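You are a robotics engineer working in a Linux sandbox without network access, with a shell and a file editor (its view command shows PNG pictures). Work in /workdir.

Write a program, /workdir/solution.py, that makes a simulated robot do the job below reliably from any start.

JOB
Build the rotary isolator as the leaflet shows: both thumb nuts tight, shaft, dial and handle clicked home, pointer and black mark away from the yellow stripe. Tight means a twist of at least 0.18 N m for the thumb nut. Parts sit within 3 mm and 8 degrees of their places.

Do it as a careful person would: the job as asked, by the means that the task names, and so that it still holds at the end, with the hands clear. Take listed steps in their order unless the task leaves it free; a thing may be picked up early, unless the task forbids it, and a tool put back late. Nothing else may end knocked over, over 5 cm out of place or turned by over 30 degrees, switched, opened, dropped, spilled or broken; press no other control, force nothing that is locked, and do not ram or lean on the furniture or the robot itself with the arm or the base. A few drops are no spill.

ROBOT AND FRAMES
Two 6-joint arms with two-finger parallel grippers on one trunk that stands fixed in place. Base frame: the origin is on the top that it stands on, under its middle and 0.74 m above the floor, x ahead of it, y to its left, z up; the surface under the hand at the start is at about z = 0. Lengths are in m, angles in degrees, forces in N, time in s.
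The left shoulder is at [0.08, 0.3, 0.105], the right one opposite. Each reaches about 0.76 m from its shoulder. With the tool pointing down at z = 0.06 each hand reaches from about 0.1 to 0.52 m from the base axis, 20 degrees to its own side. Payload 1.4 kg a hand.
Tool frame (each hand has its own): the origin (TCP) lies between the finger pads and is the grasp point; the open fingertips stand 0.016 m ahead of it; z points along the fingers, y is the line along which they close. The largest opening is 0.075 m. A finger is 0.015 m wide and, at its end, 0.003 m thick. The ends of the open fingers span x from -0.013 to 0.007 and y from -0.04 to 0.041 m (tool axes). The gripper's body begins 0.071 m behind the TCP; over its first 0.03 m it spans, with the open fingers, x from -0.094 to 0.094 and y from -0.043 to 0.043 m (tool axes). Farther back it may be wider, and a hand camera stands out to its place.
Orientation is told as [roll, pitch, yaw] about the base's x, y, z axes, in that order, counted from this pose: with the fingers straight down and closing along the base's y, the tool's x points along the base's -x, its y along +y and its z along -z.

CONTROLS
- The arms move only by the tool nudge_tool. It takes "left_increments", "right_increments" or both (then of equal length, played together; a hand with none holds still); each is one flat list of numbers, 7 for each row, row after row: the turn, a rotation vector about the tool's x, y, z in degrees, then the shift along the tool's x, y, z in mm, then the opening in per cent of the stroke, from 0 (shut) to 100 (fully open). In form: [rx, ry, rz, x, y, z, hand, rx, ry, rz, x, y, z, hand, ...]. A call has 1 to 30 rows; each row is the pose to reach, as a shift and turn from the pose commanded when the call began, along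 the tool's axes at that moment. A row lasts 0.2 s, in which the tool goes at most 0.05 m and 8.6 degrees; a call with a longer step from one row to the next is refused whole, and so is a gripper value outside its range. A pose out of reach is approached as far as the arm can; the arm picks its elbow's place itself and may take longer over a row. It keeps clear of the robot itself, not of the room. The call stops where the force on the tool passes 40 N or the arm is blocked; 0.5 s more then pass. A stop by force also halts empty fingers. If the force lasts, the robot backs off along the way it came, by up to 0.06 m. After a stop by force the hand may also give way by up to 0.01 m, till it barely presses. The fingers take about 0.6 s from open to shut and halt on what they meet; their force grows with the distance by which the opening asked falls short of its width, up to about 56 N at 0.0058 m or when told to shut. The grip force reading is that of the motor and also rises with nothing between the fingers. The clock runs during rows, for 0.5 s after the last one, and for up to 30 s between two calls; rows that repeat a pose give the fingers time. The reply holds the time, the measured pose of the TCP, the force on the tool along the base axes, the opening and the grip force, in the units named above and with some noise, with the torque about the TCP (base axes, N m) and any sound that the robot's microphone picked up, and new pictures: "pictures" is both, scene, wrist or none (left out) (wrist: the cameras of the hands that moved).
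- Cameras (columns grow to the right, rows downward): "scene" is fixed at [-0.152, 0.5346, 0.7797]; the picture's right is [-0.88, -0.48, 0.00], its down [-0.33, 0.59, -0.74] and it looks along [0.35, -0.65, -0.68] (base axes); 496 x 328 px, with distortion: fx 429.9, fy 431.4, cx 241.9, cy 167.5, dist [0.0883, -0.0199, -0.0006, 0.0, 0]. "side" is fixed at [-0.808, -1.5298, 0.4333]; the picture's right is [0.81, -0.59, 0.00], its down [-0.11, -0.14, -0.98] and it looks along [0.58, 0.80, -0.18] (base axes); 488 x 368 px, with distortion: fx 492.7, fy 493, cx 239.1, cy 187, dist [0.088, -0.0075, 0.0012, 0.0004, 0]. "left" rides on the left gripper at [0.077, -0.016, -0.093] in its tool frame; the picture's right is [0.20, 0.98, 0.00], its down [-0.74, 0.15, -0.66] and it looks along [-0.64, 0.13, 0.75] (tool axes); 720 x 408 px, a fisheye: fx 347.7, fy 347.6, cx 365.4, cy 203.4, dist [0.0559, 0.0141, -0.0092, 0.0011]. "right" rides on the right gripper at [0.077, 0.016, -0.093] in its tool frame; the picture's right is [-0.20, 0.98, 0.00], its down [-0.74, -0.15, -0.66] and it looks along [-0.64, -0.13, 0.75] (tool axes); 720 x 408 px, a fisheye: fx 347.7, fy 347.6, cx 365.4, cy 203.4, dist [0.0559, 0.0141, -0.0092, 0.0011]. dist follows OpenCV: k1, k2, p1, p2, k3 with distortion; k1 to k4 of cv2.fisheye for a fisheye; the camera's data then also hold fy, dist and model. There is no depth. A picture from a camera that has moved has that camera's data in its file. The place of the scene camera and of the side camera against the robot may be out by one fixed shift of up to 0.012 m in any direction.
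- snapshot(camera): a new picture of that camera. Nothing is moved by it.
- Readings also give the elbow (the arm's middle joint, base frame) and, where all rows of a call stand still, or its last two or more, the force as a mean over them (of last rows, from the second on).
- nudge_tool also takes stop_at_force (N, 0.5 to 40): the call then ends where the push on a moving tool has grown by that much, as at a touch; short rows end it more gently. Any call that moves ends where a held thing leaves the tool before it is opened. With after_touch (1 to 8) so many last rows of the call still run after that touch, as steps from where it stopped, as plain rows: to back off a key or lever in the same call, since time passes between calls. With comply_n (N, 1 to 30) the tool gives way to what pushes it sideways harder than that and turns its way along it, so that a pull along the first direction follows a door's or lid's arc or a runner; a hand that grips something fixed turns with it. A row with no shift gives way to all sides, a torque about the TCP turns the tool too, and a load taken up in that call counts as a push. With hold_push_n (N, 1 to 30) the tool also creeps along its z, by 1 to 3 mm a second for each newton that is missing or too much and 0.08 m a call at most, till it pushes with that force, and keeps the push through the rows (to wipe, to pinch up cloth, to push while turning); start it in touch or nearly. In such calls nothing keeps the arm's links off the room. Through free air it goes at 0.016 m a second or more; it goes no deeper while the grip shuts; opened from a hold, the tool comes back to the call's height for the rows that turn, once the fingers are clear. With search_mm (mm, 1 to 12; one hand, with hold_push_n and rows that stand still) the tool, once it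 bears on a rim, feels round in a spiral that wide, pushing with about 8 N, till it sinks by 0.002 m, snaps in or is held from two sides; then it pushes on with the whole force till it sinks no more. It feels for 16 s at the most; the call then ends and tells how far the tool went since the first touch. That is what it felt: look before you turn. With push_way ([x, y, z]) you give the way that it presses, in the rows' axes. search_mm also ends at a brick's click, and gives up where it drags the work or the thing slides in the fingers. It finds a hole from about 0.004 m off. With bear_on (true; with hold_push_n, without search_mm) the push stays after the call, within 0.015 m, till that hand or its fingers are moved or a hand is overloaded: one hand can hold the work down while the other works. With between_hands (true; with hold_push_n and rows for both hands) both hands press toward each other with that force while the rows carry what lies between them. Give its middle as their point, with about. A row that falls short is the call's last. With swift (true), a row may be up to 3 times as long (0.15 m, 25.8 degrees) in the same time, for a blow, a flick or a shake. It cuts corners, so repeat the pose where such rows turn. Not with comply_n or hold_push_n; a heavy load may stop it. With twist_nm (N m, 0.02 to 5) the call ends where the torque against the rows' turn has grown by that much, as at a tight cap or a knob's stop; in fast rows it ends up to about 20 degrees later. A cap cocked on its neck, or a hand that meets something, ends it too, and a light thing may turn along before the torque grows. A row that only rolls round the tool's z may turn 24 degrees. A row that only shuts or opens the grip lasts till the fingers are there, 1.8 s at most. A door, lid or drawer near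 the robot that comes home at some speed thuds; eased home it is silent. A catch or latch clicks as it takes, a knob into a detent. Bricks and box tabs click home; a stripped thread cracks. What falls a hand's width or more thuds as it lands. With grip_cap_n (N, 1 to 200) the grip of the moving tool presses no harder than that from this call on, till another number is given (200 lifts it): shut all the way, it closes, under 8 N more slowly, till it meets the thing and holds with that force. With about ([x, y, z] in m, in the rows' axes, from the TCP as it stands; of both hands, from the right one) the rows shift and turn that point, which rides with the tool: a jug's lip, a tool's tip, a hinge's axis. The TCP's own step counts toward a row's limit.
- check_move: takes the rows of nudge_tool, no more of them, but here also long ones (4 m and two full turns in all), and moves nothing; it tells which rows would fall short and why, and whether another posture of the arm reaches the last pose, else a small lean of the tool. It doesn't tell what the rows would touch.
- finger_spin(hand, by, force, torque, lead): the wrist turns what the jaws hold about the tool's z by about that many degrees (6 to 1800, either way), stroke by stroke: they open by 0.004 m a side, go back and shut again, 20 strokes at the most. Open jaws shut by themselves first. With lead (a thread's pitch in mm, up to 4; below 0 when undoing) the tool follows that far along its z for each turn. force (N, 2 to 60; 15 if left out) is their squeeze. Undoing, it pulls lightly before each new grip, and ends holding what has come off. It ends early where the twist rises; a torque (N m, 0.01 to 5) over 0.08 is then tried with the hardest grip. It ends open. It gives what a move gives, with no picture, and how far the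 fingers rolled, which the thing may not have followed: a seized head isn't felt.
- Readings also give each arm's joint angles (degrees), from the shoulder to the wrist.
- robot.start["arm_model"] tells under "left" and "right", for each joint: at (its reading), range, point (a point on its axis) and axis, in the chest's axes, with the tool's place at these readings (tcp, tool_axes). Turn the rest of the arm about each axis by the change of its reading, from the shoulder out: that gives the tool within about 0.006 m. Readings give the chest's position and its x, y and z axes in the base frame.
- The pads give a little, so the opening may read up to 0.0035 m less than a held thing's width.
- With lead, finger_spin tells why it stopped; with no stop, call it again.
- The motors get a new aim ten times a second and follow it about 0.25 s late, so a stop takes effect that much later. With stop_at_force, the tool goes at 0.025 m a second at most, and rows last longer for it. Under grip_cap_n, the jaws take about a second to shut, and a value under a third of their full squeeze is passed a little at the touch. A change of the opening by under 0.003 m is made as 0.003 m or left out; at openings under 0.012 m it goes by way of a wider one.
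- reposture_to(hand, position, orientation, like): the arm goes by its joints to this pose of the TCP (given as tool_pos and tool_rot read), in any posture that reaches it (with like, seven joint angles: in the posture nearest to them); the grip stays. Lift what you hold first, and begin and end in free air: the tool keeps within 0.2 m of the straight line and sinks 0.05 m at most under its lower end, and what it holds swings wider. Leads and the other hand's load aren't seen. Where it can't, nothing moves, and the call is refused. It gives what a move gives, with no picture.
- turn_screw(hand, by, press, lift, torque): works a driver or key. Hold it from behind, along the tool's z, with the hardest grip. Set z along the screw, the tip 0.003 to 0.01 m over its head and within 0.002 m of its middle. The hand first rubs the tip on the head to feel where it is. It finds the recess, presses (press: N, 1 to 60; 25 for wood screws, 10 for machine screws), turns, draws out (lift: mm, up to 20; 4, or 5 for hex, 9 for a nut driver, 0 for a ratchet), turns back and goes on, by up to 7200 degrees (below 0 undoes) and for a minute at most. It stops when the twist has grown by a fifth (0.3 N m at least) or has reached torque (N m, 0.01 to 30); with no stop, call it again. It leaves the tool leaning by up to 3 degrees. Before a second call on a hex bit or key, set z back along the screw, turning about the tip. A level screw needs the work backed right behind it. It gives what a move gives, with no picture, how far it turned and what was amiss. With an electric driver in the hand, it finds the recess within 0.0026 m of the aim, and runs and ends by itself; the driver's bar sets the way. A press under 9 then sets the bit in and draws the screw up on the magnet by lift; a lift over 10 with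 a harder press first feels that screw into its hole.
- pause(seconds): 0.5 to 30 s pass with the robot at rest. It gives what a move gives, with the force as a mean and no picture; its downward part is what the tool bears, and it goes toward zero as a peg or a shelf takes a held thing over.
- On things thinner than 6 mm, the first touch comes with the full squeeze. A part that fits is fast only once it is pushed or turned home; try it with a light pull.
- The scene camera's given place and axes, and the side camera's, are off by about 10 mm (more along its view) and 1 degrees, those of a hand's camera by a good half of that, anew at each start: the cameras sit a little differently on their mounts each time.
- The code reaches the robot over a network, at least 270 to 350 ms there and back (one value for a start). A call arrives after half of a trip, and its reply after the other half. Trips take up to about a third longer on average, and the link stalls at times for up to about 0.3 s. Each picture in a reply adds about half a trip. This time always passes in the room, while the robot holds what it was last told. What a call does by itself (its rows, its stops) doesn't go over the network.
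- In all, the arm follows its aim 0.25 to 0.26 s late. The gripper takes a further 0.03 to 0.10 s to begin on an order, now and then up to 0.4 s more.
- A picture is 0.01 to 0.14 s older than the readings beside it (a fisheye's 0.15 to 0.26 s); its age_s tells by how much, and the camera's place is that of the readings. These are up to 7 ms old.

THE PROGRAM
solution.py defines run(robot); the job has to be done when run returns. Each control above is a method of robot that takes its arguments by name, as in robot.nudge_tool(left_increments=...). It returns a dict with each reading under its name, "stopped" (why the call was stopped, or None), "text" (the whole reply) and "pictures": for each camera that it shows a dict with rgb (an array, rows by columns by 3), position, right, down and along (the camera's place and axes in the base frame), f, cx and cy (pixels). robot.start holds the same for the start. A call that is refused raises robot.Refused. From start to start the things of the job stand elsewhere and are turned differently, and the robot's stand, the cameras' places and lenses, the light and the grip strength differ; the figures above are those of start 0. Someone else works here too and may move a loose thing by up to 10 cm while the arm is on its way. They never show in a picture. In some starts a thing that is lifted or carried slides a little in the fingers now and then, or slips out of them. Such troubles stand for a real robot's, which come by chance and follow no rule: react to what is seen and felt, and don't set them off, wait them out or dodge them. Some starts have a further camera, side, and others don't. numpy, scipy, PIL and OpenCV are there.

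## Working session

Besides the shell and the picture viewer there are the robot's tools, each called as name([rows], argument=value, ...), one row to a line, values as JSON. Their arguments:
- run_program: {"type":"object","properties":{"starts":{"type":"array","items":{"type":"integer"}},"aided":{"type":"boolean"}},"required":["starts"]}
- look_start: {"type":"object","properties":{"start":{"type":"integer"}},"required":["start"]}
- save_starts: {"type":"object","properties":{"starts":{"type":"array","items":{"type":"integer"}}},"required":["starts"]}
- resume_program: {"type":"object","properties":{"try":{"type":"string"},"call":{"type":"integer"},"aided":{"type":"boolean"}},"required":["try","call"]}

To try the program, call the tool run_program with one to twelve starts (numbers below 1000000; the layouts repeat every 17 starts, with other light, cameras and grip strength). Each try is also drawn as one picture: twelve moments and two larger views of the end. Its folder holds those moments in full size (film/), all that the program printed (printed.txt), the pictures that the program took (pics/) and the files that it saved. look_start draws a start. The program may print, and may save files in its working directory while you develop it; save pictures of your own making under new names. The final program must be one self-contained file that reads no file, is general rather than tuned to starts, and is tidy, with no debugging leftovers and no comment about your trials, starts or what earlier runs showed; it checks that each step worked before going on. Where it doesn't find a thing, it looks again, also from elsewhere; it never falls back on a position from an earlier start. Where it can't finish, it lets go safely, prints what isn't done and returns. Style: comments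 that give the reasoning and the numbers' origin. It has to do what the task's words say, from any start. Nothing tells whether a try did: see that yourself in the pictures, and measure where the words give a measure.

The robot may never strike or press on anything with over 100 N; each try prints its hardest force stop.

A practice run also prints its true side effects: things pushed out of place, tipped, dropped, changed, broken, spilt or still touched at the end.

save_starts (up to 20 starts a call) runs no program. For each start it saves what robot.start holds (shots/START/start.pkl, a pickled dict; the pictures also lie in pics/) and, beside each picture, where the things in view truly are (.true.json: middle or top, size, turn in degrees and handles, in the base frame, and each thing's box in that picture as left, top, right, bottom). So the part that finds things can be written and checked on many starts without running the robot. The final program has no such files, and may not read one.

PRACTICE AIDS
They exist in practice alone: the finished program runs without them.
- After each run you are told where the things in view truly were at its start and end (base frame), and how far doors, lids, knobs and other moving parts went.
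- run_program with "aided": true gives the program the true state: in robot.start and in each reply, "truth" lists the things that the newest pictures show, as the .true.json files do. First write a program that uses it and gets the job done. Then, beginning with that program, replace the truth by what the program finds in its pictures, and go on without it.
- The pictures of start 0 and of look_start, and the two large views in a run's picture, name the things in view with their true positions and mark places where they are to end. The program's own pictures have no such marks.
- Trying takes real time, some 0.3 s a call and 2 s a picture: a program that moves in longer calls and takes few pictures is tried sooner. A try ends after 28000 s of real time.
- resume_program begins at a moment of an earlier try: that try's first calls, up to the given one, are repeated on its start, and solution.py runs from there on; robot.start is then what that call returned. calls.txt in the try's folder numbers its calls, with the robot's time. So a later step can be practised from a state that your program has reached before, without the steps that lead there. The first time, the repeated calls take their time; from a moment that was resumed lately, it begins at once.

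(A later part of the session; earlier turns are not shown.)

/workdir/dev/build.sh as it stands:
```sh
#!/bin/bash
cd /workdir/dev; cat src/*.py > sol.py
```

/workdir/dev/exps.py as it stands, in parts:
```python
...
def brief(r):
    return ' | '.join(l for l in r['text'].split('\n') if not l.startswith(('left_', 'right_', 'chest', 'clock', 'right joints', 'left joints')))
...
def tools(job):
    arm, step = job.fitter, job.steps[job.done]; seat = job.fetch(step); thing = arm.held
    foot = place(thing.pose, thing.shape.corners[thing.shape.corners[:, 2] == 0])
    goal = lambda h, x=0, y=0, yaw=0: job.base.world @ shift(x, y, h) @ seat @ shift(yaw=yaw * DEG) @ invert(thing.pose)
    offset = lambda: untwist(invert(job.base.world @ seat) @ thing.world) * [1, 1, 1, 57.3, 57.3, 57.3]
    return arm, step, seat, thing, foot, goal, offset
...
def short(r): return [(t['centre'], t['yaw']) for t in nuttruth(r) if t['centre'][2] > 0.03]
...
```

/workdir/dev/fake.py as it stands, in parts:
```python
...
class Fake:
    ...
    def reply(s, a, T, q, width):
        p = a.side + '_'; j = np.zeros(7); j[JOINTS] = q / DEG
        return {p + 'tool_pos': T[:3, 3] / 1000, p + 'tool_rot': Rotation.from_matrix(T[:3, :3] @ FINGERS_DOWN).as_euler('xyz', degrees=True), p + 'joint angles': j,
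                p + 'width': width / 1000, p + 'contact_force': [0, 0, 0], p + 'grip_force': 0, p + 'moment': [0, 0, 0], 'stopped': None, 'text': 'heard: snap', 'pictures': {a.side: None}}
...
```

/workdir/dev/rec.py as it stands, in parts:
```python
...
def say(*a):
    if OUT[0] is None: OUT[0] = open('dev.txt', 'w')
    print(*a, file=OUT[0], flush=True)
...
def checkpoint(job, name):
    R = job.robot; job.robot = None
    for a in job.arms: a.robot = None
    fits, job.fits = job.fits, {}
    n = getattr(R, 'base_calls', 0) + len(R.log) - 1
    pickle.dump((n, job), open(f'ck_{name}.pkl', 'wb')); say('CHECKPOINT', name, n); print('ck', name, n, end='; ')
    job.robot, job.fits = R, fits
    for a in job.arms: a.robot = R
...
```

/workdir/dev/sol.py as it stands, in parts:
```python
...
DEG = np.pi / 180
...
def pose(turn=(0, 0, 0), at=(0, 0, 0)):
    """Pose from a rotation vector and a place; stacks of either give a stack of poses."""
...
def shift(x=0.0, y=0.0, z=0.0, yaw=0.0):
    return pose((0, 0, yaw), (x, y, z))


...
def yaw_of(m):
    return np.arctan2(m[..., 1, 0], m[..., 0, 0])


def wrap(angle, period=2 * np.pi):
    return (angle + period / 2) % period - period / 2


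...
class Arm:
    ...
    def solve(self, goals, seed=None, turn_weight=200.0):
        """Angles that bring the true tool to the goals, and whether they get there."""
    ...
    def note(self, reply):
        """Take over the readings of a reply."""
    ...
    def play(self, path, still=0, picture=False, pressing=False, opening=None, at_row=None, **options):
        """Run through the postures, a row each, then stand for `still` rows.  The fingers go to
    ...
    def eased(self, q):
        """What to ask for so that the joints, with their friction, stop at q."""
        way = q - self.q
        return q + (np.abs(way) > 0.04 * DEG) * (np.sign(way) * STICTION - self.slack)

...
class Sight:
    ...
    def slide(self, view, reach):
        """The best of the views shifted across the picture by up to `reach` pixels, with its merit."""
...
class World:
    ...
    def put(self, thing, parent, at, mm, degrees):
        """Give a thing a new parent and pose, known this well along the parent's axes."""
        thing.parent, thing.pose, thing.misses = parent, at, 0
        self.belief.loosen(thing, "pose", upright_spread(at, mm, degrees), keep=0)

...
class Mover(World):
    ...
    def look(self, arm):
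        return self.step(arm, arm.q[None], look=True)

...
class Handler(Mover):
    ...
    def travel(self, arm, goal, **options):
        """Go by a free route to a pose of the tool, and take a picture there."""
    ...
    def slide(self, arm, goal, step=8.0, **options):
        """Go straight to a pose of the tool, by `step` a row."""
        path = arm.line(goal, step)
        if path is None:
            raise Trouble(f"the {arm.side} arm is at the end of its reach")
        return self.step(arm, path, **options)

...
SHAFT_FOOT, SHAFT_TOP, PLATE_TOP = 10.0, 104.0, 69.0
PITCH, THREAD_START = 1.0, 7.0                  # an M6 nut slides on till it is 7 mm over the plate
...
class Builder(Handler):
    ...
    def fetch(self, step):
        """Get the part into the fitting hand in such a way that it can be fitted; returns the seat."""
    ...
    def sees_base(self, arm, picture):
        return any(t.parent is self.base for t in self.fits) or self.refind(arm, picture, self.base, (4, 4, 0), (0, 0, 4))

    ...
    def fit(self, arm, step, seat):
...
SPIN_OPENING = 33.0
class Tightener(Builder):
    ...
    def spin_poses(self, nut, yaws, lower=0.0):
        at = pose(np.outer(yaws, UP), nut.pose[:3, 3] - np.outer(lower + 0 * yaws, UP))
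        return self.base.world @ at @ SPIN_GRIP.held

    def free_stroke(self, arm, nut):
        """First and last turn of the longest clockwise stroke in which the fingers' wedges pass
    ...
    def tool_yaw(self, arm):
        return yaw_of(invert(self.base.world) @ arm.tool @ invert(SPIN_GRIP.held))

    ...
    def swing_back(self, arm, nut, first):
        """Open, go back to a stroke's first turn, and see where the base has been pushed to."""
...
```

```bash
cd /workdir; cat dev/src/h_job.py dev/src/i_nuts.py; cat dev/rec.py dev/lg.sh dev/ed.py
```

```text
# --------------------------------------------------------------------------- the job

SHAFT_FOOT, SHAFT_TOP, PLATE_TOP = 10.0, 104.0, 69.0
PITCH, THREAD_START = 1.0, 7.0                  # an M6 nut slides on till it is 7 mm over the plate


class Step:
    """One part to fit: its seat on the base, and the heights of its foot, falling, at which it
    meets something that it has to pass over or go into."""

    def __init__(self, kind, x, y, z, entries):
        self.kind, self.seat, self.entries, self.thing = kind, shift(x, y, z), [e - z for e in entries], None


def leaflet_steps():
    steps = [Step("shaft", 0, 0, SHAFT_FOOT, [BLOCK_TOP])]
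    for level, colour in enumerate(("brown", "black", "grey")):
        z = BLOCK_TOP + level * DECK_HEIGHT
        steps += [Step(f"{colour} deck", 0, 0, z, [SHAFT_TOP, STUD_TOP]),
                  Step("cam", 0, 0, z + DECK_FLOOR, [SHAFT_TOP]),
                  Step("bridge", 0, SLOT_Y, z + DECK_FLOOR, [z + DECK_FLOOR + 3])]
    return steps + [Step("end plate", 0, 0, BLOCK_TOP + 3 * DECK_HEIGHT, [SHAFT_TOP, STUD_TOP]),
                    *[Step("nut", x, 0, PLATE_TOP + THREAD_START, [STUD_TOP]) for x in (-STUD_X, STUD_X)],
                    Step("dial", 0, 0, PLATE_TOP, [SHAFT_TOP, PLATE_TOP + 4.7]),
                    Step("handle", 0, 0, PLATE_TOP + 24, [SHAFT_TOP])]


class Builder(Handler):
    """Fetches the parts and fits them onto the base."""

    def __init__(self, robot):
        super().__init__(robot)
        self.steps = leaflet_steps()

    def rise_over(self, step):
        """Height over its seat from which a part comes straight down."""
        top = STUD_TOP if step.kind in ("shaft", "bridge", "nut") else SHAFT_TOP
        return top + 12 - step.seat[2, 3]

    def fitting_costs(self, step, tools, widths):
        """Cost of fitting the part with the tool at each of these poses in its frame, and the
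        seat for each: the cheapest of the turns at which the part is the same."""
        period = PERIOD.get(step.kind, 2 * np.pi)
        seats = step.seat @ pose(np.outer(np.arange(0, 2 * np.pi - 0.01, period), UP))
        goals = (self.base.world @ seats[:, None] @ tools).reshape(-1, 4, 4)
        openings = np.tile(np.asarray(widths) + LET_GO, len(seats))
        loose = [t for t in self.found() if t.kind == step.kind and t.parent is None]
        costs = self.descents(self.fitter, goals, self.rise_over(step), openings, 0.8, loose, upright=True).reshape(len(seats), -1)
        return costs.min(0), seats[costs.argmin(0)]

    @property
    def fitter(self):
        return min(self.arms, key=lambda arm: norm(arm.shoulder - self.base.middle))

    def wanted_grips(self, step):
        """The grips with which the part can be fitted, with their costs."""
        choice = GRIPS[step.kind]
        costs = self.fitting_costs(step, np.array([g.tool for g in choice]), [g.width for g in choice])[0]
        if not np.isfinite(costs).any():
            raise Trouble(f"the hand can't bring the {step.kind} to its place")
        return {g: c for g, c in zip(choice, costs) if c < np.inf}

    def loose_part(self, kind):
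        """A part of this kind that is not built in yet; it is searched for if need be."""
        def candidates():
            return [t for t in self.found() if t.kind == kind and t.parent is not self.base]

        if not candidates():
            self.look_for(candidates, next(t.last for t in self.missing() if t.kind == kind))
        if not candidates():
            raise Trouble(f"the {kind} is nowhere to be seen")
        return min(candidates(), key=lambda t: (t.parent is None, norm(t.middle - self.arms[0].shoulder)))

    def fetch(self, step):
        """Get the part into the fitting hand in such a way that it can be fitted; returns the seat."""
        arm = self.fitter
        for _ in range(6):
            thing, wanted = self.loose_part(step.kind), self.wanted_grips(step)
            if thing.parent is arm:
                cost, seat = self.fitting_costs(step, invert(thing.pose)[None], [arm.width + 1.5])
                if cost[0] < np.inf:
                    return seat[0]
            elif thing.parent is None:
                best = self.best_grips(arm, thing, list(wanted), list(wanted.values()))
                self.log("fetch", None, None, step.kind, *[(g.key, round(c, 1)) for c, g in best])
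                if best:
                    self.pick(arm, thing, best[0][1])
                    continue
            self.move_over(thing, arm, wanted)
        raise Trouble(f"no fit grip on the {step.kind} was got")

    def over(self, arm, seat, height):
        """Pose of the tool with its part this high over the seat."""
        return self.base.world @ shift(z=height) @ seat @ invert(arm.held.pose)

    def offset(self, thing, seat):
        """How far a part is from its seat, as a twist."""
        return untwist(invert(self.base.world @ seat) @ thing.world)

    def sees_base(self, arm, picture):
        return any(t.parent is self.base for t in self.fits) or self.refind(arm, picture, self.base, (4, 4, 0), (0, 0, 4))

    def bring_over(self, arm, step, seat):
        """Carry the part over its seat, making sure of it and of the base.  A wide part hides
        the base, so that is first looked at from beside, best on the camera's side of the hand."""
        rise, side = self.rise_over(step), np.sign(arm.mount[1, 3])
        for aside in (-55, 80, -90) if "deck" in step.kind or step.kind == "end plate" else (0, -45, 45):
            goal = self.over(arm, seat, rise) @ shift(y=aside * side)
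            q, reached = arm.solve(goal)
            if reached and self.gap(arm, q[None])[0] > 3:
                picture = self.travel(arm, goal)
                self.check_load(arm, picture)
                if self.sees_base(arm, picture):
                    return self.slide(arm, self.over(arm, seat, rise), step=15.0, still=1)
        raise Trouble("the base can't be made out")

    def close_in(self, arm, seat, height):
        """Come down to this height over the seat and look.  The last corrections are made on the
        way down, so that the joints that carry the descent keep to one side of their friction."""
        thing = arm.held
        foot = place(thing.pose, thing.shape.corners[thing.shape.corners[:, 2] == 0])
        self.slide(arm, self.over(arm, seat, height + 7), step=8.0, still=1)
        self.settle(arm, self.over(arm, seat, height + 5), foot, 1.0, tries=1)
        self.check_load(arm, self.look(arm))
        for above in (3.5, 2, 1, 0.3, 0):
            if self.settle(arm, self.over(arm, seat, height + above), foot, 0.5, tries=1) < 0.6 and above < 3:
                break

    def feel_in(self, arm, force=4.0, reach=3.0):
        """Let the robot feel round for the way in; it then pushes on as far as the part goes."""
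        lower = arm.chain(arm.solve(shift(z=-10) @ arm.tool, arm.q)[0])[0]
        way = (invert(arm.read) @ lower)[:3, 3]
        arm.play(arm.q[None], still=1, hold_push_n=force, search_mm=reach, push_way=(way / norm(way)).round(4).tolist())
        self.log("feel", None, None, arm.force, arm.reply["text"])

    def lower(self, arm, step, seat):
        """Thread the part over or into what it meets, down to its seat."""
        thing = arm.held

        def height():
            self.log("at", None, None, self.offset(thing, seat) * [1, 1, 1, 57.3, 57.3, 57.3])
            return self.offset(thing, seat)[2]

        for entry in step.entries:
            if height() > entry + 1:
                self.close_in(arm, seat, entry + 1.5)
                self.sink(arm, self.over(arm, seat, max(entry - 3.5, -0.5)), 1.3)
            if height() > entry - 1.7:
                self.feel_in(arm)
                self.check_load(arm, self.look(arm))
            if height() > entry - 1.7:
                raise Trouble(f"the {step.kind} does not go on")
        if height() > 7:
            self.sink(arm, self.over(arm, seat, 4), 3.0)
        self.sink(arm, self.over(arm, seat, -0.5), 1.3)
        height()

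    def press_home(self, arm):
        """Press harder and harder till the part snaps in; the arm gives about 1 mm for 3 N."""
        start = arm.tool
        for depth in (3, 5, 7, 9, 11):
            ran = arm.play(arm.solve(shift(z=-depth) @ start, arm.q)[0][None], still=1, pressing=True)
            self.log("press", None, None, depth, arm.tool[:3, 3] - start[:3, 3], arm.force, arm.reply["text"])
            snapped = "snap" in arm.reply["text"]
            if snapped or not ran or arm.force[2] > 32:
                break
        arm.play(arm.q[None], still=1)
        return snapped

    def fit(self, arm, step, seat):
        thing = arm.held
        self.bring_over(arm, step, seat)
        self.lower(arm, step, seat)
        if step.kind in ("shaft", "dial", "handle"):
            self.press_home(arm)
        clear = self.over(arm, seat, self.rise_over(step))
        self.let_go(arm, 22 * UP, self.base, seat, (0.6, 0.6, 1.0), (1, 1, 2))
        self.slide(arm, clear, step=12.0, look=True)
        self.log("fitted", None, None, thing in self.fits, self.offset(thing, seat) * [1, 1, 1, 57.3, 57.3, 57.3])


# --------------------------------------------------------------------------- thumb nuts

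SPIN_GRIP = Grip(0, 0, 0, 25.2, 7, 13, 0)
SPIN_OPENING = 33.0


class Tightener(Builder):
    """Runs the thumb nuts down.  The robot's own finger_spin goes by the readings, and as the
    last joint's axis lies 43 mm beside the fingers, these then truly stray by some 4 mm in a
    quarter turn.  So the strokes are made here, with the arm's errors taken out."""

    def spin_poses(self, nut, yaws, lower=0.0):
        at = pose(np.outer(yaws, UP), nut.pose[:3, 3] - np.outer(lower + 0 * yaws, UP))
        return self.base.world @ at @ SPIN_GRIP.held

    def free_stroke(self, arm, nut):
        """First and last turn of the longest clockwise stroke in which the fingers' wedges pass
        the shaft, even with the nut right down."""
        yaws = -np.arange(0, 720, 5) * DEG
        tools = self.spin_poses(nut, yaws, nut.pose[2, 3] - PLATE_TOP)
        free = np.isfinite(self.descents(arm, tools, 36, SPIN_OPENING, 1.5, [nut], upright=True))
        free[1:] &= norm(np.diff(arm.solve(tools)[0], axis=0)) < 20 * DEG
        runs = [list(run) for ok, run in itertools.groupby(range(len(yaws)), free.__getitem__) if ok]
        run = max(runs, key=len, default=[])
        if len(run) < 10:
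            raise Trouble("the hand has no room to turn the nut")
        spare = max(len(run) - 41, 2) // 2
        return yaws[run[spare]], yaws[run[-1 - spare]]

    def tool_yaw(self, arm):
        return yaw_of(invert(self.base.world) @ arm.tool @ invert(SPIN_GRIP.held))

    def stroke(self, arm, nut, first, last, step, press, **options):
        """Grip the nut and turn it, bearing down by `press` millimetres so that the thread takes
        and the base keeps still.  Returns whether the stroke ran to its end."""
        yaws = np.linspace(first, last, int(abs(first - last) / step) + 2)
        start = arm.eased(arm.solve(self.spin_poses(nut, yaws[:1]), arm.q)[0][0])
        turns = self.spin_poses(nut, yaws, press + (first - yaws) * PITCH / (2 * np.pi))
        path = np.vstack([start, start, start, arm.solve(turns)[0]])
        ran = arm.play(path, still=1, pressing=True, opening=0.0, at_row=2, **options)
        turned = wrap(first - self.tool_yaw(arm) - np.pi / 2) + np.pi / 2
        self.log("stroke", None, None, turned / DEG, arm.opening, arm.force, np.array(arm.reply["right_moment"]), arm.reply["text"][-150:])
        height = max(nut.pose[2, 3] - turned * PITCH / (2 * np.pi), PLATE_TOP)
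        self.put(nut, self.base, shift(*nut.pose[:2, 3], height, yaw_of(nut.pose) - turned), (0.1, 0.1, 0.2), (0.3, 0.3, 5))
        return ran

    def swing_back(self, arm, nut, first):
        """Open, go back to a stroke's first turn, and see where the base has been pushed to."""
        now = first - wrap(first - self.tool_yaw(arm) - np.pi / 2) - np.pi / 2
        yaws = np.linspace(now, first, int(abs(first - now) / (19 * DEG)) + 2)[1:]
        self.belief.loosen(self.base, "pose", np.diag(spreads((1.5, 1.5, 0), (0, 0, 1.5)) ** 2))
        path = np.vstack([arm.q, arm.q, arm.solve(self.spin_poses(nut, yaws))[0]])
        picture = self.step(arm, path, look=True, opening=SPIN_OPENING, at_row=1, swift=True)
        self.log("back", None, None, nut in self.fits, nut.pose[:3, 3], untwist(invert(self.spin_poses(nut, yaws)[-1]) @ arm.tool)[:3],
                 self.base.pose[:2, 3], yaw_of(self.base.pose) / DEG)
        if not self.sees_base(arm, picture):
            raise Trouble("the base can't be made out")

    def run_down(self, arm, nut):
        first, last = self.free_stroke(arm, nut)
        self.log("free", None, None, (first - last) / DEG)
        above = self.spin_poses(nut, np.array([first]), -30)[0]
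        self.sees_base(arm, self.travel(arm, above, opening=SPIN_OPENING))
        self.slide(arm, self.spin_poses(nut, np.array([first]))[0], step=6.0, look=True)
        for _ in range(int(11 * 2 * np.pi / (first - last))):
            ran = self.stroke(arm, nut, first, last, 14 * DEG, 2.5, swift=True, twist_nm=0.1, grip_cap_n=25)
            self.swing_back(arm, nut, first)
            if not ran and nut.pose[2, 3] < PLATE_TOP + 1.5:
                return first
        raise Trouble("the nut does not run down")
import pickle, time, numpy as np, sol
class Rec:
    """records every call"""
    def __init__(s, r): s.r = r; s.start = r.start; s.Refused = r.Refused; s.base_calls = 0; s.log = [('start', {}, r.start)]
    def __getattr__(s, n):
        def f(**kw):
            t = time.time(); o = getattr(s.r, n)(**kw); o['wall'] = (t, time.time()); s.log.append((n, kw, o)); return o
        return f
    def save(s): pickle.dump(s.log, open('log.pkl', 'wb'))
OUT = [None]
def say(*a):
    if OUT[0] is None: OUT[0] = open('dev.txt', 'w')
    print(*a, file=OUT[0], flush=True)
def brief(t): return ' | '.join(l for l in t.split('\n') if not l.startswith(('left_', 'right_', 'chest', 'clock', 'right joints', 'left joints')))
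def log(self, what, side, fit, *a, **k):
    f = lambda v: brief(v) if isinstance(v, str) else np.round(v, 2) if not isinstance(v, (bool, tuple)) else v
    if fit is None: say(what, side or '', *[f(v) for v in a]); return
    say(f'  {what:14s} {side[0]} m={fit.merit:.2f} e={fit.edge_merit:.2f} b={fit.body_merit:.2f} k={fit.mark_merit:.2f}',
        (f'n={len(fit.sight.edges)} r={np.linalg.norm(fit.view[:3,3]):.0f}' if fit.merit else ''), *[f(v) for v in a], *[f(v) for v in k.values()])
sol.World.log = log
import os, sys, traceback
np.set_printoptions(linewidth=200, suppress=True, precision=2)
def checkpoint(job, name):
    R = job.robot; job.robot = None
    for a in job.arms: a.robot = None
    fits, job.fits = job.fits, {}
    n = getattr(R, 'base_calls', 0) + len(R.log) - 1
    pickle.dump((n, job), open(f'ck_{name}.pkl', 'wb')); say('CHECKPOINT', name, n); print('ck', name, n, end='; ')
    job.robot, job.fits = R, fits
    for a in job.arms: a.robot = R
def restore(R, path):
    n, job = pickle.load(open(path, 'rb')); job.robot = R
    if R is not None: R.base_calls = n
    for t in job.things: t.__dict__.setdefault('tried', [])
    for a in job.arms: a.robot = R
    return job
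# ---- state snapshots at each picture
SNAPS = []
ARM_KEYS = 'q errors rest mount opening width q_looked finger_fits'.split()
def state(job):
    ref = lambda p: None if p is None else ('arm', job.arms.index(p)) if p in job.arms else ('thing', job.things.index(p))
    return dict(things=[(t.pose, ref(t.parent), t.seen, t.misses) for t in job.things], cov=job.belief.covariance.copy(), leaflet=job.leaflet,
                arms=[({k: getattr(a, k) for k in ARM_KEYS}, ref(a.held)) for a in job.arms])
def set_state(job, s):
    deref = lambda r: None if r is None else (job.arms if r[0] == 'arm' else job.things)[r[1]]
    for t, (p, r, seen, misses) in zip(job.things, s['things']): t.pose, t.parent, t.seen, t.misses, t.shape = p, deref(r), seen, misses, sol.SHAPES[t.kind]
    for a, (d, h) in zip(job.arms, s['arms']): a.__dict__.update(d); a.held = deref(h)
    job.belief.covariance, job.leaflet = s['cov'].copy(), s['leaflet']
def record_snaps():
    take_in = sol.World.take_in
    def f(self, arm, data):
        before = state(self); say(f'PIC {len(SNAPS)}'); out = take_in(self, arm, data)
        SNAPS.append((self.arms.index(arm), data, before, state(self))); return out
    sol.World.take_in = f
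def save_snaps(): pickle.dump(SNAPS, open('snaps.pkl', 'wb'))
#!/bin/bash
# the dev log without the lines about things lying about
grep -vE "^  [a-z ]+ [rl] m=|^PIC|^check|^settle|${2:-^zzz}" /workdir/runs/$1/dev.txt | uniq | cut -c1-150 | tail -${3:-90}
def sub(f,pairs):
    s=open('/workdir/dev/src/'+f).read()
    for a,b in pairs:
        assert s.count(a)==1,(f,a,s.count(a))
        s=s.replace(a,b)
    open('/workdir/dev/src/'+f,'w').write(s)
def cut(f,a,b,new):
    s=open('/workdir/dev/src/'+f).read(); i=s.index(a); j=s.index(b,i) if b else len(s)
    open('/workdir/dev/src/'+f,'w').write(s[:i]+new+s[j:])
```

```bash
cd /workdir; cat dev/exps.py; ls runs | tail -20; bash dev/lg.sh 024_start2 '' 60; cat runs/024_start2/calls.txt | tail -50 | cut -c1-200
```

```text
import rec
from sol import *
def brief(r):
    return ' | '.join(l for l in r['text'].split('\n') if not l.startswith(('left_', 'right_', 'chest', 'clock', 'right joints', 'left joints')))
def deck1(job, R):
    arm, step = job.fitter, job.steps[job.done]; seat = job.fetch(step); thing = arm.held
    foot = place(thing.pose, thing.shape.corners[thing.shape.corners[:, 2] == 0])
    goal = lambda h, x=0, y=0: job.base.world @ shift(x, y, h) @ seat @ invert(thing.pose)
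    offset = lambda: untwist(invert(job.base.world @ seat) @ thing.world) * [1, 1, 1, 57.3, 57.3, 57.3]
    e = 104 - 14
    for y in (-45, 45):
        job.slide(arm, goal(e + 10, 0, y), step=12, look=True); rec.say('at', offset())
    job.slide(arm, goal(e + 6), step=8, still=1); job.settle(arm, goal(e + 3), foot, 0.5, tries=4)
    job.look(arm); rec.say('at', offset()); job.settle(arm, goal(e + 2), foot, 0.4, tries=4)
    rec.checkpoint(job, 'x')
    job.slide(arm, goal(e - 4), step=1.3, still=1, pressing=True); rec.say('entry', offset(), arm.force)
    job.step(arm, arm.chain(arm.q)[0][:0].reshape(0,6) if False else arm.q[None], look=True); rec.say('at', offset())
def tools(job):
    arm, step = job.fitter, job.steps[job.done]; seat = job.fetch(step); thing = arm.held
    foot = place(thing.pose, thing.shape.corners[thing.shape.corners[:, 2] == 0])
    goal = lambda h, x=0, y=0, yaw=0: job.base.world @ shift(x, y, h) @ seat @ shift(yaw=yaw * DEG) @ invert(thing.pose)
    offset = lambda: untwist(invert(job.base.world @ seat) @ thing.world) * [1, 1, 1, 57.3, 57.3, 57.3]
    return arm, step, seat, thing, foot, goal, offset
def deck2(job, R):
    arm, step, seat, thing, foot, goal, offset = tools(job); e = 90
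    job.slide(arm, goal(e + 2, 2.0, 1.8), step=1.3, still=1); rec.say('at', offset())
    job.slide(arm, goal(e - 3, 2.0, 1.8), step=1.3, still=1, pressing=True); rec.say('entry', offset(), arm.force)
    job.look(arm); rec.say('at', offset(), untwist(thing.pose) * [1, 1, 1, 57.3, 57.3, 57.3])
    arm.play(arm.q[None], still=2, hold_push_n=3, search_mm=4, push_way=(-arm.tool[2, :3]).round(3).tolist()); rec.say('search', offset(), arm.force, arm.reply['clock'], brief(arm.reply))
    job.check_load(arm, job.look(arm)); rec.say('at', offset())
    rec.checkpoint(job, 'y')
def nut1(job, R):
    arm, step, seat, thing, foot, goal, offset = tools(job)
    rec.checkpoint(job, 'h')
    job.bring_over(arm, step, seat); job.close_in(arm, seat, 15.5); rec.say('at', offset(), arm.q / DEG)
    rec.checkpoint(job, 'x')
    job.sink(arm, goal(10), 1.3); rec.say('at', offset(), arm.force)
    job.look(arm); rec.say('at', offset())
    rec.checkpoint(job, 'y')
    for by in (90, 360):
        r = R.finger_spin(hand='right', by=by, lead=1.0, torque=0.25); arm.note(r); arm.command = arm.opening / 0.75
        rec.say('spin', offset(), arm.q / DEG, r['clock'], arm.opening, brief(r))
        job.look(arm); rec.say('at', offset())
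def nuttruth(r):
    return [t for t in r.get('truth', {}).get('things', []) if 'nut' in t['name'] or 'base' in t['name']] if isinstance(r.get('truth'), dict) else [{k: v for k, v in t.items() if k not in ('box', 'size')} for t in r.get('truth', []) if 'nut' in t['name'] or 'base' in t['name']]
def nut2(job, R):
    arm, step, seat, thing, foot, goal, offset = tools(job)
    job.bring_over(arm, step, seat); job.close_in(arm, seat, 15.5); rec.say('at', offset(), arm.q / DEG)
    job.sink(arm, goal(10), 1.3); rec.say('at', offset(), arm.force)
    job.sink(arm, goal(0), 1.3); rec.say('at', offset(), arm.force, brief(arm.reply))
    job.look(arm); rec.say('at', offset(), nuttruth(arm.reply))
    for k in range(3):
        h = offset()[2]
        path = arm.solve(np.array([goal(h - 0.5 - a / 120, yaw=-a) for a in np.arange(7.5, 121, 7.5)]), arm.q)[0]
        arm.play(path, still=2, picture=True); rec.say('turned', offset(), arm.force, arm.reply['right_moment'], brief(arm.reply), nuttruth(arm.reply))
        job.take_in(arm, arm.reply['pictures']['right']); rec.say('at', offset())
        arm.play(arm.q[None], still=3, opening=34); h = offset()[2]
        path = arm.solve(np.array([goal(h, yaw=-a) for a in np.arange(112.5, -1, -7.5)]), arm.q)[0]
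        arm.play(path, still=2, picture=True); rec.say('back', offset(), arm.force, brief(arm.reply), nuttruth(arm.reply))
        job.take_in(arm, arm.reply['pictures']['right'])
        arm.play(arm.q[None], still=4, opening=0); rec.say('shut', offset(), arm.opening, arm.force)
def short(r): return [(t['centre'], t['yaw']) for t in nuttruth(r) if t['centre'][2] > 0.03]
def nut3(job, R):
    arm, step, seat, thing, foot, goal, offset = tools(job)
    job.fit(arm, step, seat); rec.say('truth', short(arm.reply))
    back = job.swing_back
    def f(*a): back(*a); rec.say('truth', short(arm.reply))
    job.swing_back = f
    first = job.run_down(arm, thing); del job.swing_back
    rec.checkpoint(job, 'z')
    job.stroke(arm, thing, first, first - 5 * DEG, 5 * DEG, 5, grip_cap_n=200)
    for a in range(10, 150, 10):
        path = arm.solve(job.spin_poses(thing, np.array([first - (a - 5) * DEG, first - a * DEG]), 5))[0]
        arm.play(path, still=2, pressing=True, picture=True)
        rec.say('tight', a, round((first - job.tool_yaw(arm)) / DEG % 360, 1), arm.force, arm.reply['right_moment'], brief(arm.reply), short(arm.reply))
        if 'crack' in arm.reply['text']: break
010_start2
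011_start2
012_start2
013_start2
014_start2
015_start2
016_start2
017_start2
018_start2
019_start2
020_start2
021_start2
022_start2
023_start2
024_start2
025_start1
025_start12
025_start13
025_start15
fake2
sink  [-0.01 -0.7  -0.39] [-1.   1.3  2.2] None
at  [-0.64  0.06 -0.89  0.02 -0.19 -0.09]
fitted  True [-0.31  0.12 -0.72  0.14 -0.37 -2.89]
truth [([0.295, -0.112, 0.082], 115.0), ([0.295, -0.15, 0.042], -90.0)]
free  180.0
stroke  177.65 23.4 [ 1.9 -0.3  8.7] [ 0.15 -0.15  0.07] rn about the tool's z of: [60.0, -190.0]
back  True [-37.92   0.03  74.34] [ 2.92 -0.74  5.76] [ 285.65 -123.14] -85.66
truth [([0.295, -0.112, 0.082], -87.0), ([0.295, -0.15, 0.042], -90.0)]
stroke  177.72 24.2 [2.8 0.9 6.4] [ 0.09 -0.07  0.05] rn about the tool's z of: [60.0, -190.0]
back  True [-37.91   0.03  73.78] [ 0.49  1.36 -0.05] [ 286.08 -122.69] -85.78
truth [([0.295, -0.111, 0.081], 113.0), ([0.295, -0.149, 0.042], -90.0)]
stroke  177.44 24.6 [ 3.3 -1.3  6.5] [ 0.13 -0.05  0.03] rn about the tool's z of: [60.0, -190.0]
back  True [-37.93   0.05  73.29] [-0.76 -0.51 -1.3 ] [ 285.74 -122.52] -85.72
truth [([0.295, -0.111, 0.081], -29.0), ([0.295, -0.149, 0.042], -91.0)]
stroke  177.49 25.0 [ 2.8 -1.   7.9] [ 0.12 -0.02  0.04] rn about the tool's z of: [60.0, -190.0]
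back  True [-37.95   0.05  72.83] [ 0.17 -1.03  1.77] [ 285.76 -122.65] -85.93
truth [([0.295, -0.111, 0.081], 167.0), ([0.295, -0.149, 0.042], -91.0)]
stroke  178.04 23.4 [ 3.5 -0.4  6.7] [ 0.02 -0.05  0.08] rn about the tool's z of: [60.0, -190.0]
back  True [-37.96   0.07  72.31] [-0.12 -1.12 -0.22] [ 285.75 -122.79] -86.11
truth [([0.295, -0.111, 0.08], 14.0), ([0.295, -0.149, 0.042], -91.0)]
stroke  -0.2 25.0 [-0.5  0.6  0.3] [-0.01 -0.03  0.03] 0.0], [0.0, 1.0, 0.0], [0.0, 0.0, 1.0]] | stopped in row 3 (right hand): the torque grew by the
back  True [-37.96   0.08  72.27] [-0.36 -1.15 -0.51] [ 285.   -123.22] -86.88
truth [([0.296, -0.111, 0.08], 14.0), ([0.295, -0.149, 0.042], -91.0)]
stroke  179.2 25.0 [3.1 1.  5. ] [ 0.07 -0.08  0.06] rn about the tool's z of: [50.0, -190.0]
back  True [-37.95   0.05  71.81] [2.57 2.82 1.07] [ 285.24 -121.91] -85.9
truth [([0.296, -0.111, 0.08], -150.0), ([0.295, -0.149, 0.042], -91.0)]
stroke  177.58 23.4 [ 2.3 -0.2  4.2] [ 0.15 -0.13  0.04] ow a turn about the tool's z of: [60.0, -190.0]
back  True [-37.97   0.05  71.37] [ 0.18 -0.38 -0.01] [ 285.07 -121.97] -85.38
truth [([0.295, -0.111, 0.079], 60.0), ([0.295, -0.149, 0.042], -90.0)]
stroke  177.81 25.0 [ 3.6 -0.8  8.2] [ 0.14 -0.06  0.06] rn about the tool's z of: [60.0, -190.0]
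back  True [-37.98   0.05  70.91] [-0.09 -0.1   0.27] [ 284.85 -122.36] -85.63
truth [([0.295, -0.111, 0.079], -88.0), ([0.295, -0.149, 0.042], -90.0)]
stroke  -0.32 24.2 [ 0.6 -0.3  0.6] [ 0.08 -0.1   0.02] 0.0], [0.0, 1.0, 0.0], [0.0, 0.0, 1.0]] | stopped in row 3 (right hand): the torque grew by th
back  True [-37.98   0.05  70.87] [-1.24  0.1   0.21] [ 284.85 -123.2 ] -86.65
truth [([0.295, -0.11, 0.079], -88.0), ([0.295, -0.148, 0.042], -90.0)]
stroke  178.86 23.8 [2.7 0.8 4. ] [ 0.07 -0.1   0.06] ow a turn about the tool's z of: [50.0, -190.0]
back  True [-37.98   0.05  70.39] [ 2.68  0.1  -0.21] [ 284.4  -121.83] -85.73
truth [([0.295, -0.11, 0.078], 101.0), ([0.295, -0.148, 0.042], -90.0)]
stroke  177.64 25.0 [ 5.1 -0.5  7.1] [ 0.1  -0.06  0.02] rn about the tool's z of: [60.0, -190.0]
back  True [-37.99   0.06  69.9 ] [-0.18 -0.21 -0.19] [ 285.18 -122.01] -85.56
truth [([0.295, -0.11, 0.078], -40.0), ([0.295, -0.148, 0.042], -90.0)]
stroke  -0.22 24.6 [-0.7  0.3 -0.1] [ 0.12 -0.08  0.03] 0.0], [0.0, 1.0, 0.0], [0.0, 0.0, 1.0]] | stopped in row 4 (right hand): the torque grew by th
back  True [-38.     0.04  69.98] [-0.96  0.86  0.86] [ 285.29 -123.17] -86.58
truth [([0.295, -0.11, 0.078], -40.0), ([0.295, -0.148, 0.042], -90.0)]
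CHECKPOINT z 523
stroke  4.14 24.2 [-2.  -0.8  7.7] [-0.07  0.19  0.08] rn about the tool's z of: [230.0, -10.0]
tight 10 9.1 [-3.2  0.1  7.4] [-0.09, 0.1, 0.05]  [([0.295, -0.11, 0.078], -51.0), ([0.295, -0.148, 0.042], -90.0)]
tight 20 19.2 [-2.5 -0.9  7.7] [0.02, 0.21, 0.05]  [([0.295, -0.11, 0.078], -61.0), ([0.295, -0.148, 0.042], -90.0)]
tight 30 28.9 [-2.5 -0.3  6.8] [-0.05, 0.08, 0.02]  [([0.295, -0.11, 0.078], -71.0), ([0.295, -0.148, 0.042], -90.0)]
tight 40 39.4 [-3.8  0.1  6.7] [0.04, -0.08, 0.08]  [([0.295, -0.11, 0.078], -82.0), ([0.295, -0.148, 0.042], -91.0)]
tight 50 49.1 [-1.3 -0.5  7.2] [0.02, 0.21, 0.05]  [([0.295, -0.11, 0.078], -92.0), ([0.295, -0.148, 0.042], -91.0)]
tight 60 59.0 [-1.4 -0.4  6.6] [0.09, 0.19, 0.08]  [([0.295, -0.11, 0.078], -103.0), ([0.295, -0.148, 0.042], -91.0)]
tight 70 68.9 [-1.  -1.3  5.7] [0.09, 0.15, 0.05]  [([0.295, -0.11, 0.078], -113.0), ([0.295, -0.148, 0.042], -91.0)]
tight 80 79.2 [-0.4 -1.9  4. ] [0.11, 0.1, 0.03]  [([0.295, -0.11, 0.078], -124.0), ([0.295, -0.148, 0.042], -91.0)]
tight 90 89.0 [ 0.2 -0.8  3.9] [0.13, 0.16, 0.05]  [([0.295, -0.11, 0.078], -134.0), ([0.295, -0.148, 0.042], -91.0)]
tight 100 99.3 [-3.2 -1.8  2.6] [-0.04, -0.06, 0.08]  [([0.295, -0.11, 0.078], -145.0), ([0.295, -0.148, 0.042], -91.0)]
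tight 110 109.4 [-2.3 -2.4  3.2] [-0.04, 0.0, 0.07]  [([0.295, -0.11, 0.078], -155.0), ([0.295, -0.148, 0.042], -91.0)]
tight 120 119.1 [2.7 1.7 6.8] [0.11, 0.01, 0.09]  [([0.295, -0.11, 0.078], -165.0), ([0.295, -0.148, 0.042], -91.0)]
tight 130 128.9 [1.3 0.3 5.2] [0.22, -0.04, 0.06]  [([0.295, -0.11, 0.078], -176.0), ([0.295, -0.148, 0.042], -91.0)]
tight 140 139.1 [3.9 1.6 7.6] [0.16, 0.03, 0.06]  [([0.295, -0.11, 0.078], 174.0), ([0.295, -0.148, 0.042], -91.0)]
489 921.1 s nudge_tool
490 922.3 s nudge_tool
491 924.1 s nudge_tool
492 925.9 s nudge_tool
493 927.6 s nudge_tool
494 929.4 s nudge_tool
495 931.1 s nudge_tool
496 935.0 s nudge_tool
497 937.7 s nudge_tool
498 944.0 s nudge_tool
499 948.1 s nudge_tool
500 953.5 s nudge_tool
501 957.2 s nudge_tool
502 962.4 s nudge_tool
503 966.1 s nudge_tool
504 971.6 s nudge_tool
505 975.6 s nudge_tool
506 982.8 s nudge_tool
507 986.6 s nudge_tool
508 988.5 s nudge_tool
509 990.4 s nudge_tool
510 997.6 s nudge_tool
511 1001.4 s nudge_tool
512 1006.5 s nudge_tool
513 1010.3 s nudge_tool
514 1015.4 s nudge_tool
515 1019.0 s nudge_tool
516 1021.0 s nudge_tool
517 1023.0 s nudge_tool
518 1029.8 s nudge_tool
519 1033.5 s nudge_tool
520 1038.7 s nudge_tool
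521 1042.3 s nudge_tool
522 1044.7 s nudge_tool
523 1046.5 s nudge_tool
524 1049.3 s nudge_tool
525 1050.9 s nudge_tool
526 1052.7 s nudge_tool
527 1054.4 s nudge_tool
528 1056.1 s nudge_tool
529 1057.9 s nudge_tool
530 1059.6 s nudge_tool
531 1061.4 s nudge_tool
532 1063.1 s nudge_tool
533 1064.8 s nudge_tool
534 1066.6 s nudge_tool
535 1068.3 s nudge_tool
536 1070.0 s nudge_tool
537 1071.8 s nudge_tool
538 1073.5 s nudge_tool
```

```bash
cd /workdir; cat dev/fake.py dev/t21.py dev/snap.py dev/truth.py dev/t17.py; ls runs/024_start2 runs/024_start2/film
```

```text
"""a kinematic stand-in for the robot with perfect sight, to test the planning from a checkpoint"""
import sys, time, pickle, traceback, rec, sol
from sol import *
class Fake:
    class Refused(Exception): pass
    def __init__(s, job): s.job = job; s.cmd = {}; s.calls = 0; s.pics = 0; s.rows = 0; s.log = []; s.base_calls = 0
    def check_move(s, **k): return {'text': 'every row is in reach'}
    def reply(s, a, T, q, width):
        p = a.side + '_'; j = np.zeros(7); j[JOINTS] = q / DEG
        return {p + 'tool_pos': T[:3, 3] / 1000, p + 'tool_rot': Rotation.from_matrix(T[:3, :3] @ FINGERS_DOWN).as_euler('xyz', degrees=True), p + 'joint angles': j,
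                p + 'width': width / 1000, p + 'contact_force': [0, 0, 0], p + 'grip_force': 0, p + 'moment': [0, 0, 0], 'stopped': None, 'text': 'heard: snap', 'pictures': {a.side: None}}
    def nudge_tool(s, **k):
        a = s.job.arms['left_increments' in k]; r = np.array(k[a.side + '_increments']).reshape(-1, 7); s.calls += 1; s.rows += len(r); s.pics += 'pictures' in k
        assert len(r) <= 30
        d = np.diff(np.vstack([np.zeros(7), r]), axis=0)
        assert k.get("swift") and norm(d[:, :3]).max() < 25 or norm(d[:, 3:6]).max() <= 50 and np.where(norm(d[:, :2]) + norm(d[:, 3:5]) < 1e-2, norm(d[:, :3]) / 24, norm(d[:, :3]) / 8.6).max() <= 1, d
        C = s.cmd.get(a.side, a.read); q = a.q
        for x in r: T = C @ pose(x[:3] * DEG, x[3:6]); q, m = a.descend_on(T, q, 6)
        s.cmd[a.side] = T; w = r[-1, 6] * 0.75
        if w == 0:
            if a.held: w = a.width
            else:
                tool = a.tool_at(q); t = min(s.job.found()[1:], key=lambda t: t.shape.distance(place(invert(t.world) @ tool, np.array([[0, 0, 14.]])))[0])
                w = min(GRIPS[t.kind] + rough_grips(t.kind), key=lambda g: norm(untwist(invert(t.world @ g.tool) @ tool) * [1, 1, 1, 50, 50, 50])).width - 1.5
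        return s.reply(a, T, q, w)
def take_in(self, arm, data): self.fits = {t: None for t in self.found()}
def fake(path):
    job = rec.restore(None, path); R = Fake(job); job.robot = R
    for a in job.arms: a.robot = R
    for new, old in zip(leaflet_steps(), job.steps): old.__dict__.update({k: v for k, v in new.__dict__.items() if k != 'thing'})
    for t in job.things: t.shape = SHAPES[t.kind]
    World.take_in = take_in; World.search = World.glimpse = lambda *a, **k: None
    return job, R
if __name__ == '__main__':
  for path in sys.argv[1:]:
    job, R = fake('/workdir/runs/' + path); rec.OUT[0] = open('/tmp/fake.txt', 'w'); t0 = time.time(); out = []
    for step in job.steps[job.done:]:
        c = R.calls
        try: job.fit(job.fitter, step, job.fetch(step)); out.append(f'{step.kind[:5]}:{R.calls - c}')
        except Trouble as e: out.append(f'{step.kind} TROUBLE {e}'); break
    print(path, ' '.join(out), f'| {R.calls} calls {R.pics} pics {R.rows} rows {time.time() - t0:.0f} s')
import fake,rec
from sol import *
job,R=fake.fake('/workdir/runs/021_start2/ck_11.pkl'); job.__class__=Tightener; rec.OUT[0]=open('/tmp/fake.txt','w')
for step in job.steps[11:13]:
    seat=job.fetch(step); nut=job.fitter.held; job.fit(job.fitter,step,seat)
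    print(np.array(job.free_stroke(job.fitter,nut))/DEG)
    try: job.run_down(job.fitter,nut)
    except Trouble as e: print(e)
arm=job.fitter; yaws=-np.arange(0,360,10)*DEG; tools=job.spin_poses(nut,yaws,nut.pose[2,3]-PLATE_TOP+1); q,ok=arm.solve(tools)
for y,T,a,o in zip(yaws,tools,q,ok):
    g={t.kind:job.hand_gap(invert(T[None])@t.world,t.shape,35)[0] for t in job.found() if t is not nut}; k=min(g,key=g.get)
    print(round(y/DEG),o,(a/DEG).round(),k,round(g[k],1),job.room_gap(arm,a[None],35,parked=True).round())
"""snap.py RUN i,j,.. [crop x0,y0,x1,y1 (upright)] [scale] [n = no overlay]: pictures with the filter's outlines"""
import sys, pickle, glob, rec, mont, sol
from sol import *
_c = {}
def snaps(run):
    if run not in _c: _c.clear(); _c[run] = pickle.load(open(f'/workdir/runs/{run}/snaps.pkl', 'rb'))
    return _c[run]
_job = []
def load(run, i, after=True):
    if not _job: _job.append(rec.restore(None, '/workdir/runs/011_start2/ck_1.pkl'))
    job = _job[0]; k, data, b, a = snaps(run)[i]; rec.set_state(job, a if after else b); arm = job.arms[k]; arm.lens = Lens(data)
    return job, arm, data
def overlay(job, arm, data, crop, s, draw=True):
    x0, y0, x1, y1 = crop; im = cv2.resize(data['rgb'][::-1, ::-1][y0:y1, x0:x1], None, fx=s, fy=s, interpolation=cv2.INTER_CUBIC)
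    class P: lens = arm.lens
    for t in job.found() if draw else []:
        view = job.expect(arm, t)[0]
        if view[2, 3] < 0: continue
        sight = Sight(P, t.shape, view, job.cover(arm, t), most=5000)
        if len(sight.edges):
            for u, v in ((arm.lens.size - 1 - sight.outline(view)[1] - [x0, y0] + .5) * s - .5):
                cv2.circle(im, (int(u * 8), int(v * 8)), 7, (255, 0, 255) if t.parent is arm else (0, 255, 255) if t.parent else (255, 255, 0), -1, cv2.LINE_AA, 3)
    return im
if __name__ == '__main__':
    a = sys.argv; crop = tuple(map(int, a[3].split(','))) if len(a) > 3 else (0, 0, 720, 408); s = float(a[4]) if len(a) > 4 else 1
    ims = [overlay(*load(a[1], int(i)), crop, s, len(a) < 6) for i in a[2].split(',')]
    mont.grid(ims, max(1, min(len(ims), 1500 // ims[0].shape[1]))); print(len(snaps(a[1])))
import json,glob,numpy as np
def truth(s):
    d={}
    for f in glob.glob(f'/workdir/shots/{s%17}/pics/*.true.json'):
        t=json.load(open(f))
        for x in t['things']: d[(x['name'],tuple(x['centre']))]=x
    return [d[k] for k in sorted(d)]
if __name__=='__main__':
  for s in range(17):
    T=truth(s)
    print(s,len(T),' '.join(f"{x['name'].split()[-1][:3]}({x['centre'][0]*1000:.0f},{x['centre'][1]*1000:.0f})" for x in T if s<3 or 'deck' in x['name'] or 'end' in x['name'] or 'base' in x['name'] or 'shaft' in x['name']))
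  print({x['name']:(x['size'],x['foot_top_z']) for x in truth(0)})
from truth import *
for s in range(17):
    T=truth(s); o=[]
    for x in T:
        c=np.array(x['centre'][:2])*1000
        r=np.hypot(*(c-[60,-300])); l=np.hypot(*(c-[60,300])); p=np.hypot(*c)
        if r<135 or r>470 or p<150 or l<135: o.append(f"{x['name'].split()[-1][:5]}({c[0]:.0f},{c[1]:.0f} r{r:.0f} l{l:.0f})")
    print(s,len(T),' '.join(o))
runs/024_start2:
calls.txt
ck_z.pkl
dev.txt
film
film.png
log.pkl
pics
printed.txt
snaps.pkl
solution.py

runs/024_start2/film:
00_880s.png
01_880s.png
02_928s.png
03_928s.png
04_928s.png
05_983s.png
06_983s.png
07_1039s.png
08_1039s.png
09_1039s.png
10_1074s.png
11_1074s.png
```

```bash
cd /workdir; cat >> dev/exps.py <<'EOF'
def mom(arm): return np.array(arm.reply[arm.side + '_moment'])
def nut4(job, R):
    for which in (0, 1):
        arm, step, seat, thing, foot, goal, offset = tools(job); nut = thing
        job.fit(arm, step, seat); rec.say('truth', short(arm.reply))
        first, last = job.free_stroke(arm, nut); rec.say('free', first / DEG, last / DEG)
        above = job.spin_poses(nut, np.array([first]), -30)[0]
        job.sees_base(arm, job.travel(arm, above, opening=SPIN_OPENING))
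        job.slide(arm, job.spin_poses(nut, np.array([first]))[0], step=6.0, look=True)
        def close():
            start = arm.eased(arm.solve(job.spin_poses(nut, np.array([first])), arm.q)[0][0])
            arm.play(np.array([start, start]), still=1, opening=0.0)
        def turned(): return wrap(first - job.tool_yaw(arm) - np.pi / 2) + np.pi / 2
        for k in range(26):
            close(); m0 = mom(arm)
            step_ = (22 if k % 2 == 0 else 15) * DEG if k < 11 else 7.5 * DEG
            yaws = np.linspace(first, last, int(abs(first - last) / step_) + 2)[1:]
            path = arm.solve(job.spin_poses(nut, yaws, 3 + (first - yaws) * PITCH / (2 * np.pi)))[0]
            ran = arm.play(path, still=1, pressing=True, picture=True, swift=True, twist_nm=0.15)
            t = turned()
            rec.say('stroke', k, round(t / DEG), arm.opening, arm.force, m0, mom(arm), arm.reply['stopped'], short(arm.reply), arm.reply['clock'], 'CRACK' * ('crack' in arm.reply['text']))
            job.put(nut, job.base, shift(*nut.pose[:2, 3], max(nut.pose[2, 3] - t * PITCH / (2 * np.pi), PLATE_TOP), yaw_of(nut.pose) - t), (0.1, 0.1, 0.4), (0.3, 0.3, 5))
            if not ran and short(arm.reply) and min(c[2] for c, _ in short(arm.reply) if c[2] > 0.06) < 0.0765 and which == 0: break
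            if not ran and which == 1 and max(c[2] for c, _ in short(arm.reply)) < 0.0765: break
            job.swing_back(arm, nut, first); rec.say('truth', short(arm.reply))
        rec.say(brief(arm.reply))
        job.swing_back(arm, nut, first); rec.say('truth', short(arm.reply))
        rec.checkpoint(job, f'z{which}')
        if which == 0:
            mid = first - 50 * DEG
            job.step(arm, arm.solve(job.spin_poses(nut, np.linspace(first, mid, 9)))[0], look=True)
            arm.play(arm.q[None], still=2, opening=0.0)
            for a in list(range(0, -41, -8)) + list(range(-36, 41, 4)):
                path = arm.solve(job.spin_poses(nut, np.array([mid - a * DEG]), 5))[0]
                arm.play(path, still=2, pressing=True, picture=True)
                rec.say('tight', a, round((mid - first + turned()) / DEG, 1), arm.opening, arm.force, mom(arm), brief(arm.reply), short(arm.reply))
                if 'crack' in arm.reply['text']: break
            arm.play(arm.q[None], still=2, opening=SPIN_OPENING)
        else:
            r = R.finger_spin(hand='right', by=30, lead=1.0, torque=0.25); arm.note(r); arm.command = arm.opening / 0.75
            rec.say('spin', r['clock'], arm.opening, brief(r)); job.look(arm); rec.say('truth', short(arm.reply))
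        job.slide(arm, shift(z=40) @ arm.tool, look=True)
        job.done += 1; rec.checkpoint(job, f'{job.done}')
    for step in job.steps[13:]:
        seat = job.fetch(step); job.fit(job.fitter, step, seat); job.done += 1; rec.checkpoint(job, f'{job.done}')
EOF
echo '{"ck":"021_start2/ck_11.pkl","exp":"nut4"}' > dev/cfg.json; bash dev/build.sh
```

```text
(no output)
```

resume_program(try="021_start2", call=471, aided=true)

```text
start 2: the program ran to its end; ended at 1549 s after 262 calls; force stops 8, the hardest at 45 N; side effects: none; picture: runs/026_start2/film.png
truly, at the start (base frame, m): contact deck middle [0.221, 0.074, 0.008], turned 133.0 degrees; contact bridge middle [0.216, -0.414, 0.005], turned 161.0 degrees; switch cam middle [0.405, -0.19, 0.006], turned -103.0 degrees; contact deck middle [0.358, -0.005, 0.008], turned -144.0 degrees; contact bridge middle [0.296, -0.477, 0.005], turned -156.0 degrees; switch cam middle [0.106, -0.2, 0.006], turned -140.0 degrees; contact deck middle [0.185, 0.213, 0.008], turned 38.0 degrees; contact bridge middle [0.253, -0.573, 0.005], turned -95.0 degrees; switch cam middle [0.145, -0.35, 0.006], turned -179.0 degrees; end plate middle [0.148, -0.105, 0.007], turned -103.0 degrees; square shaft middle [0.222, -0.043, 0.047], turned -123.0 degrees; thumb nut middle [0.164, -0.564, 0.007], turned 39.0 degrees; thumb nut middle [0.412, -0.257, 0.007], turned 59.0 degrees; dial plate middle [0.291, -0.317, 0.012], turned -157.0 degrees; switch handle middle [0.405, -0.447, 0.015], turned 124.0 degrees; isolator base middle [0.295, -0.15, 0.042], turned -90.0 degrees
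truly, at the end (base frame, m): contact deck middle [0.293, -0.147, 0.024], turned -93.0 degrees; contact bridge middle [0.272, -0.146, 0.025], turned -93.0 degrees; contact deck middle [0.293, -0.147, 0.04], turned -93.0 degrees; contact bridge middle [0.273, -0.146, 0.041], turned -93.0 degrees; contact deck middle [0.293, -0.148, 0.056], turned -93.0 degrees; contact bridge middle [0.273, -0.147, 0.057], turned -93.0 degrees; end plate middle [0.293, -0.147, 0.07], turned -92.0 degrees; square shaft middle [0.293, -0.147, 0.057], turned -93.0 degrees; thumb nut middle [0.295, -0.109, 0.076], turned 71.0 degrees; thumb nut middle [0.291, -0.185, 0.076], turned -138.0 degrees; dial plate middle [0.293, -0.147, 0.083], turned -92.0 degrees; switch handle middle [0.294, -0.147, 0.109], turned -93.0 degrees; isolator base middle [0.293, -0.147, 0.042], turned -93.0 degrees; leaflet middle [0.567, -0.069, 0.133], turned -86.0 degrees
ck z0 553; ck 12 583; ck z1 666; ck 13 669; ck 14 705; ck 15 733;
```

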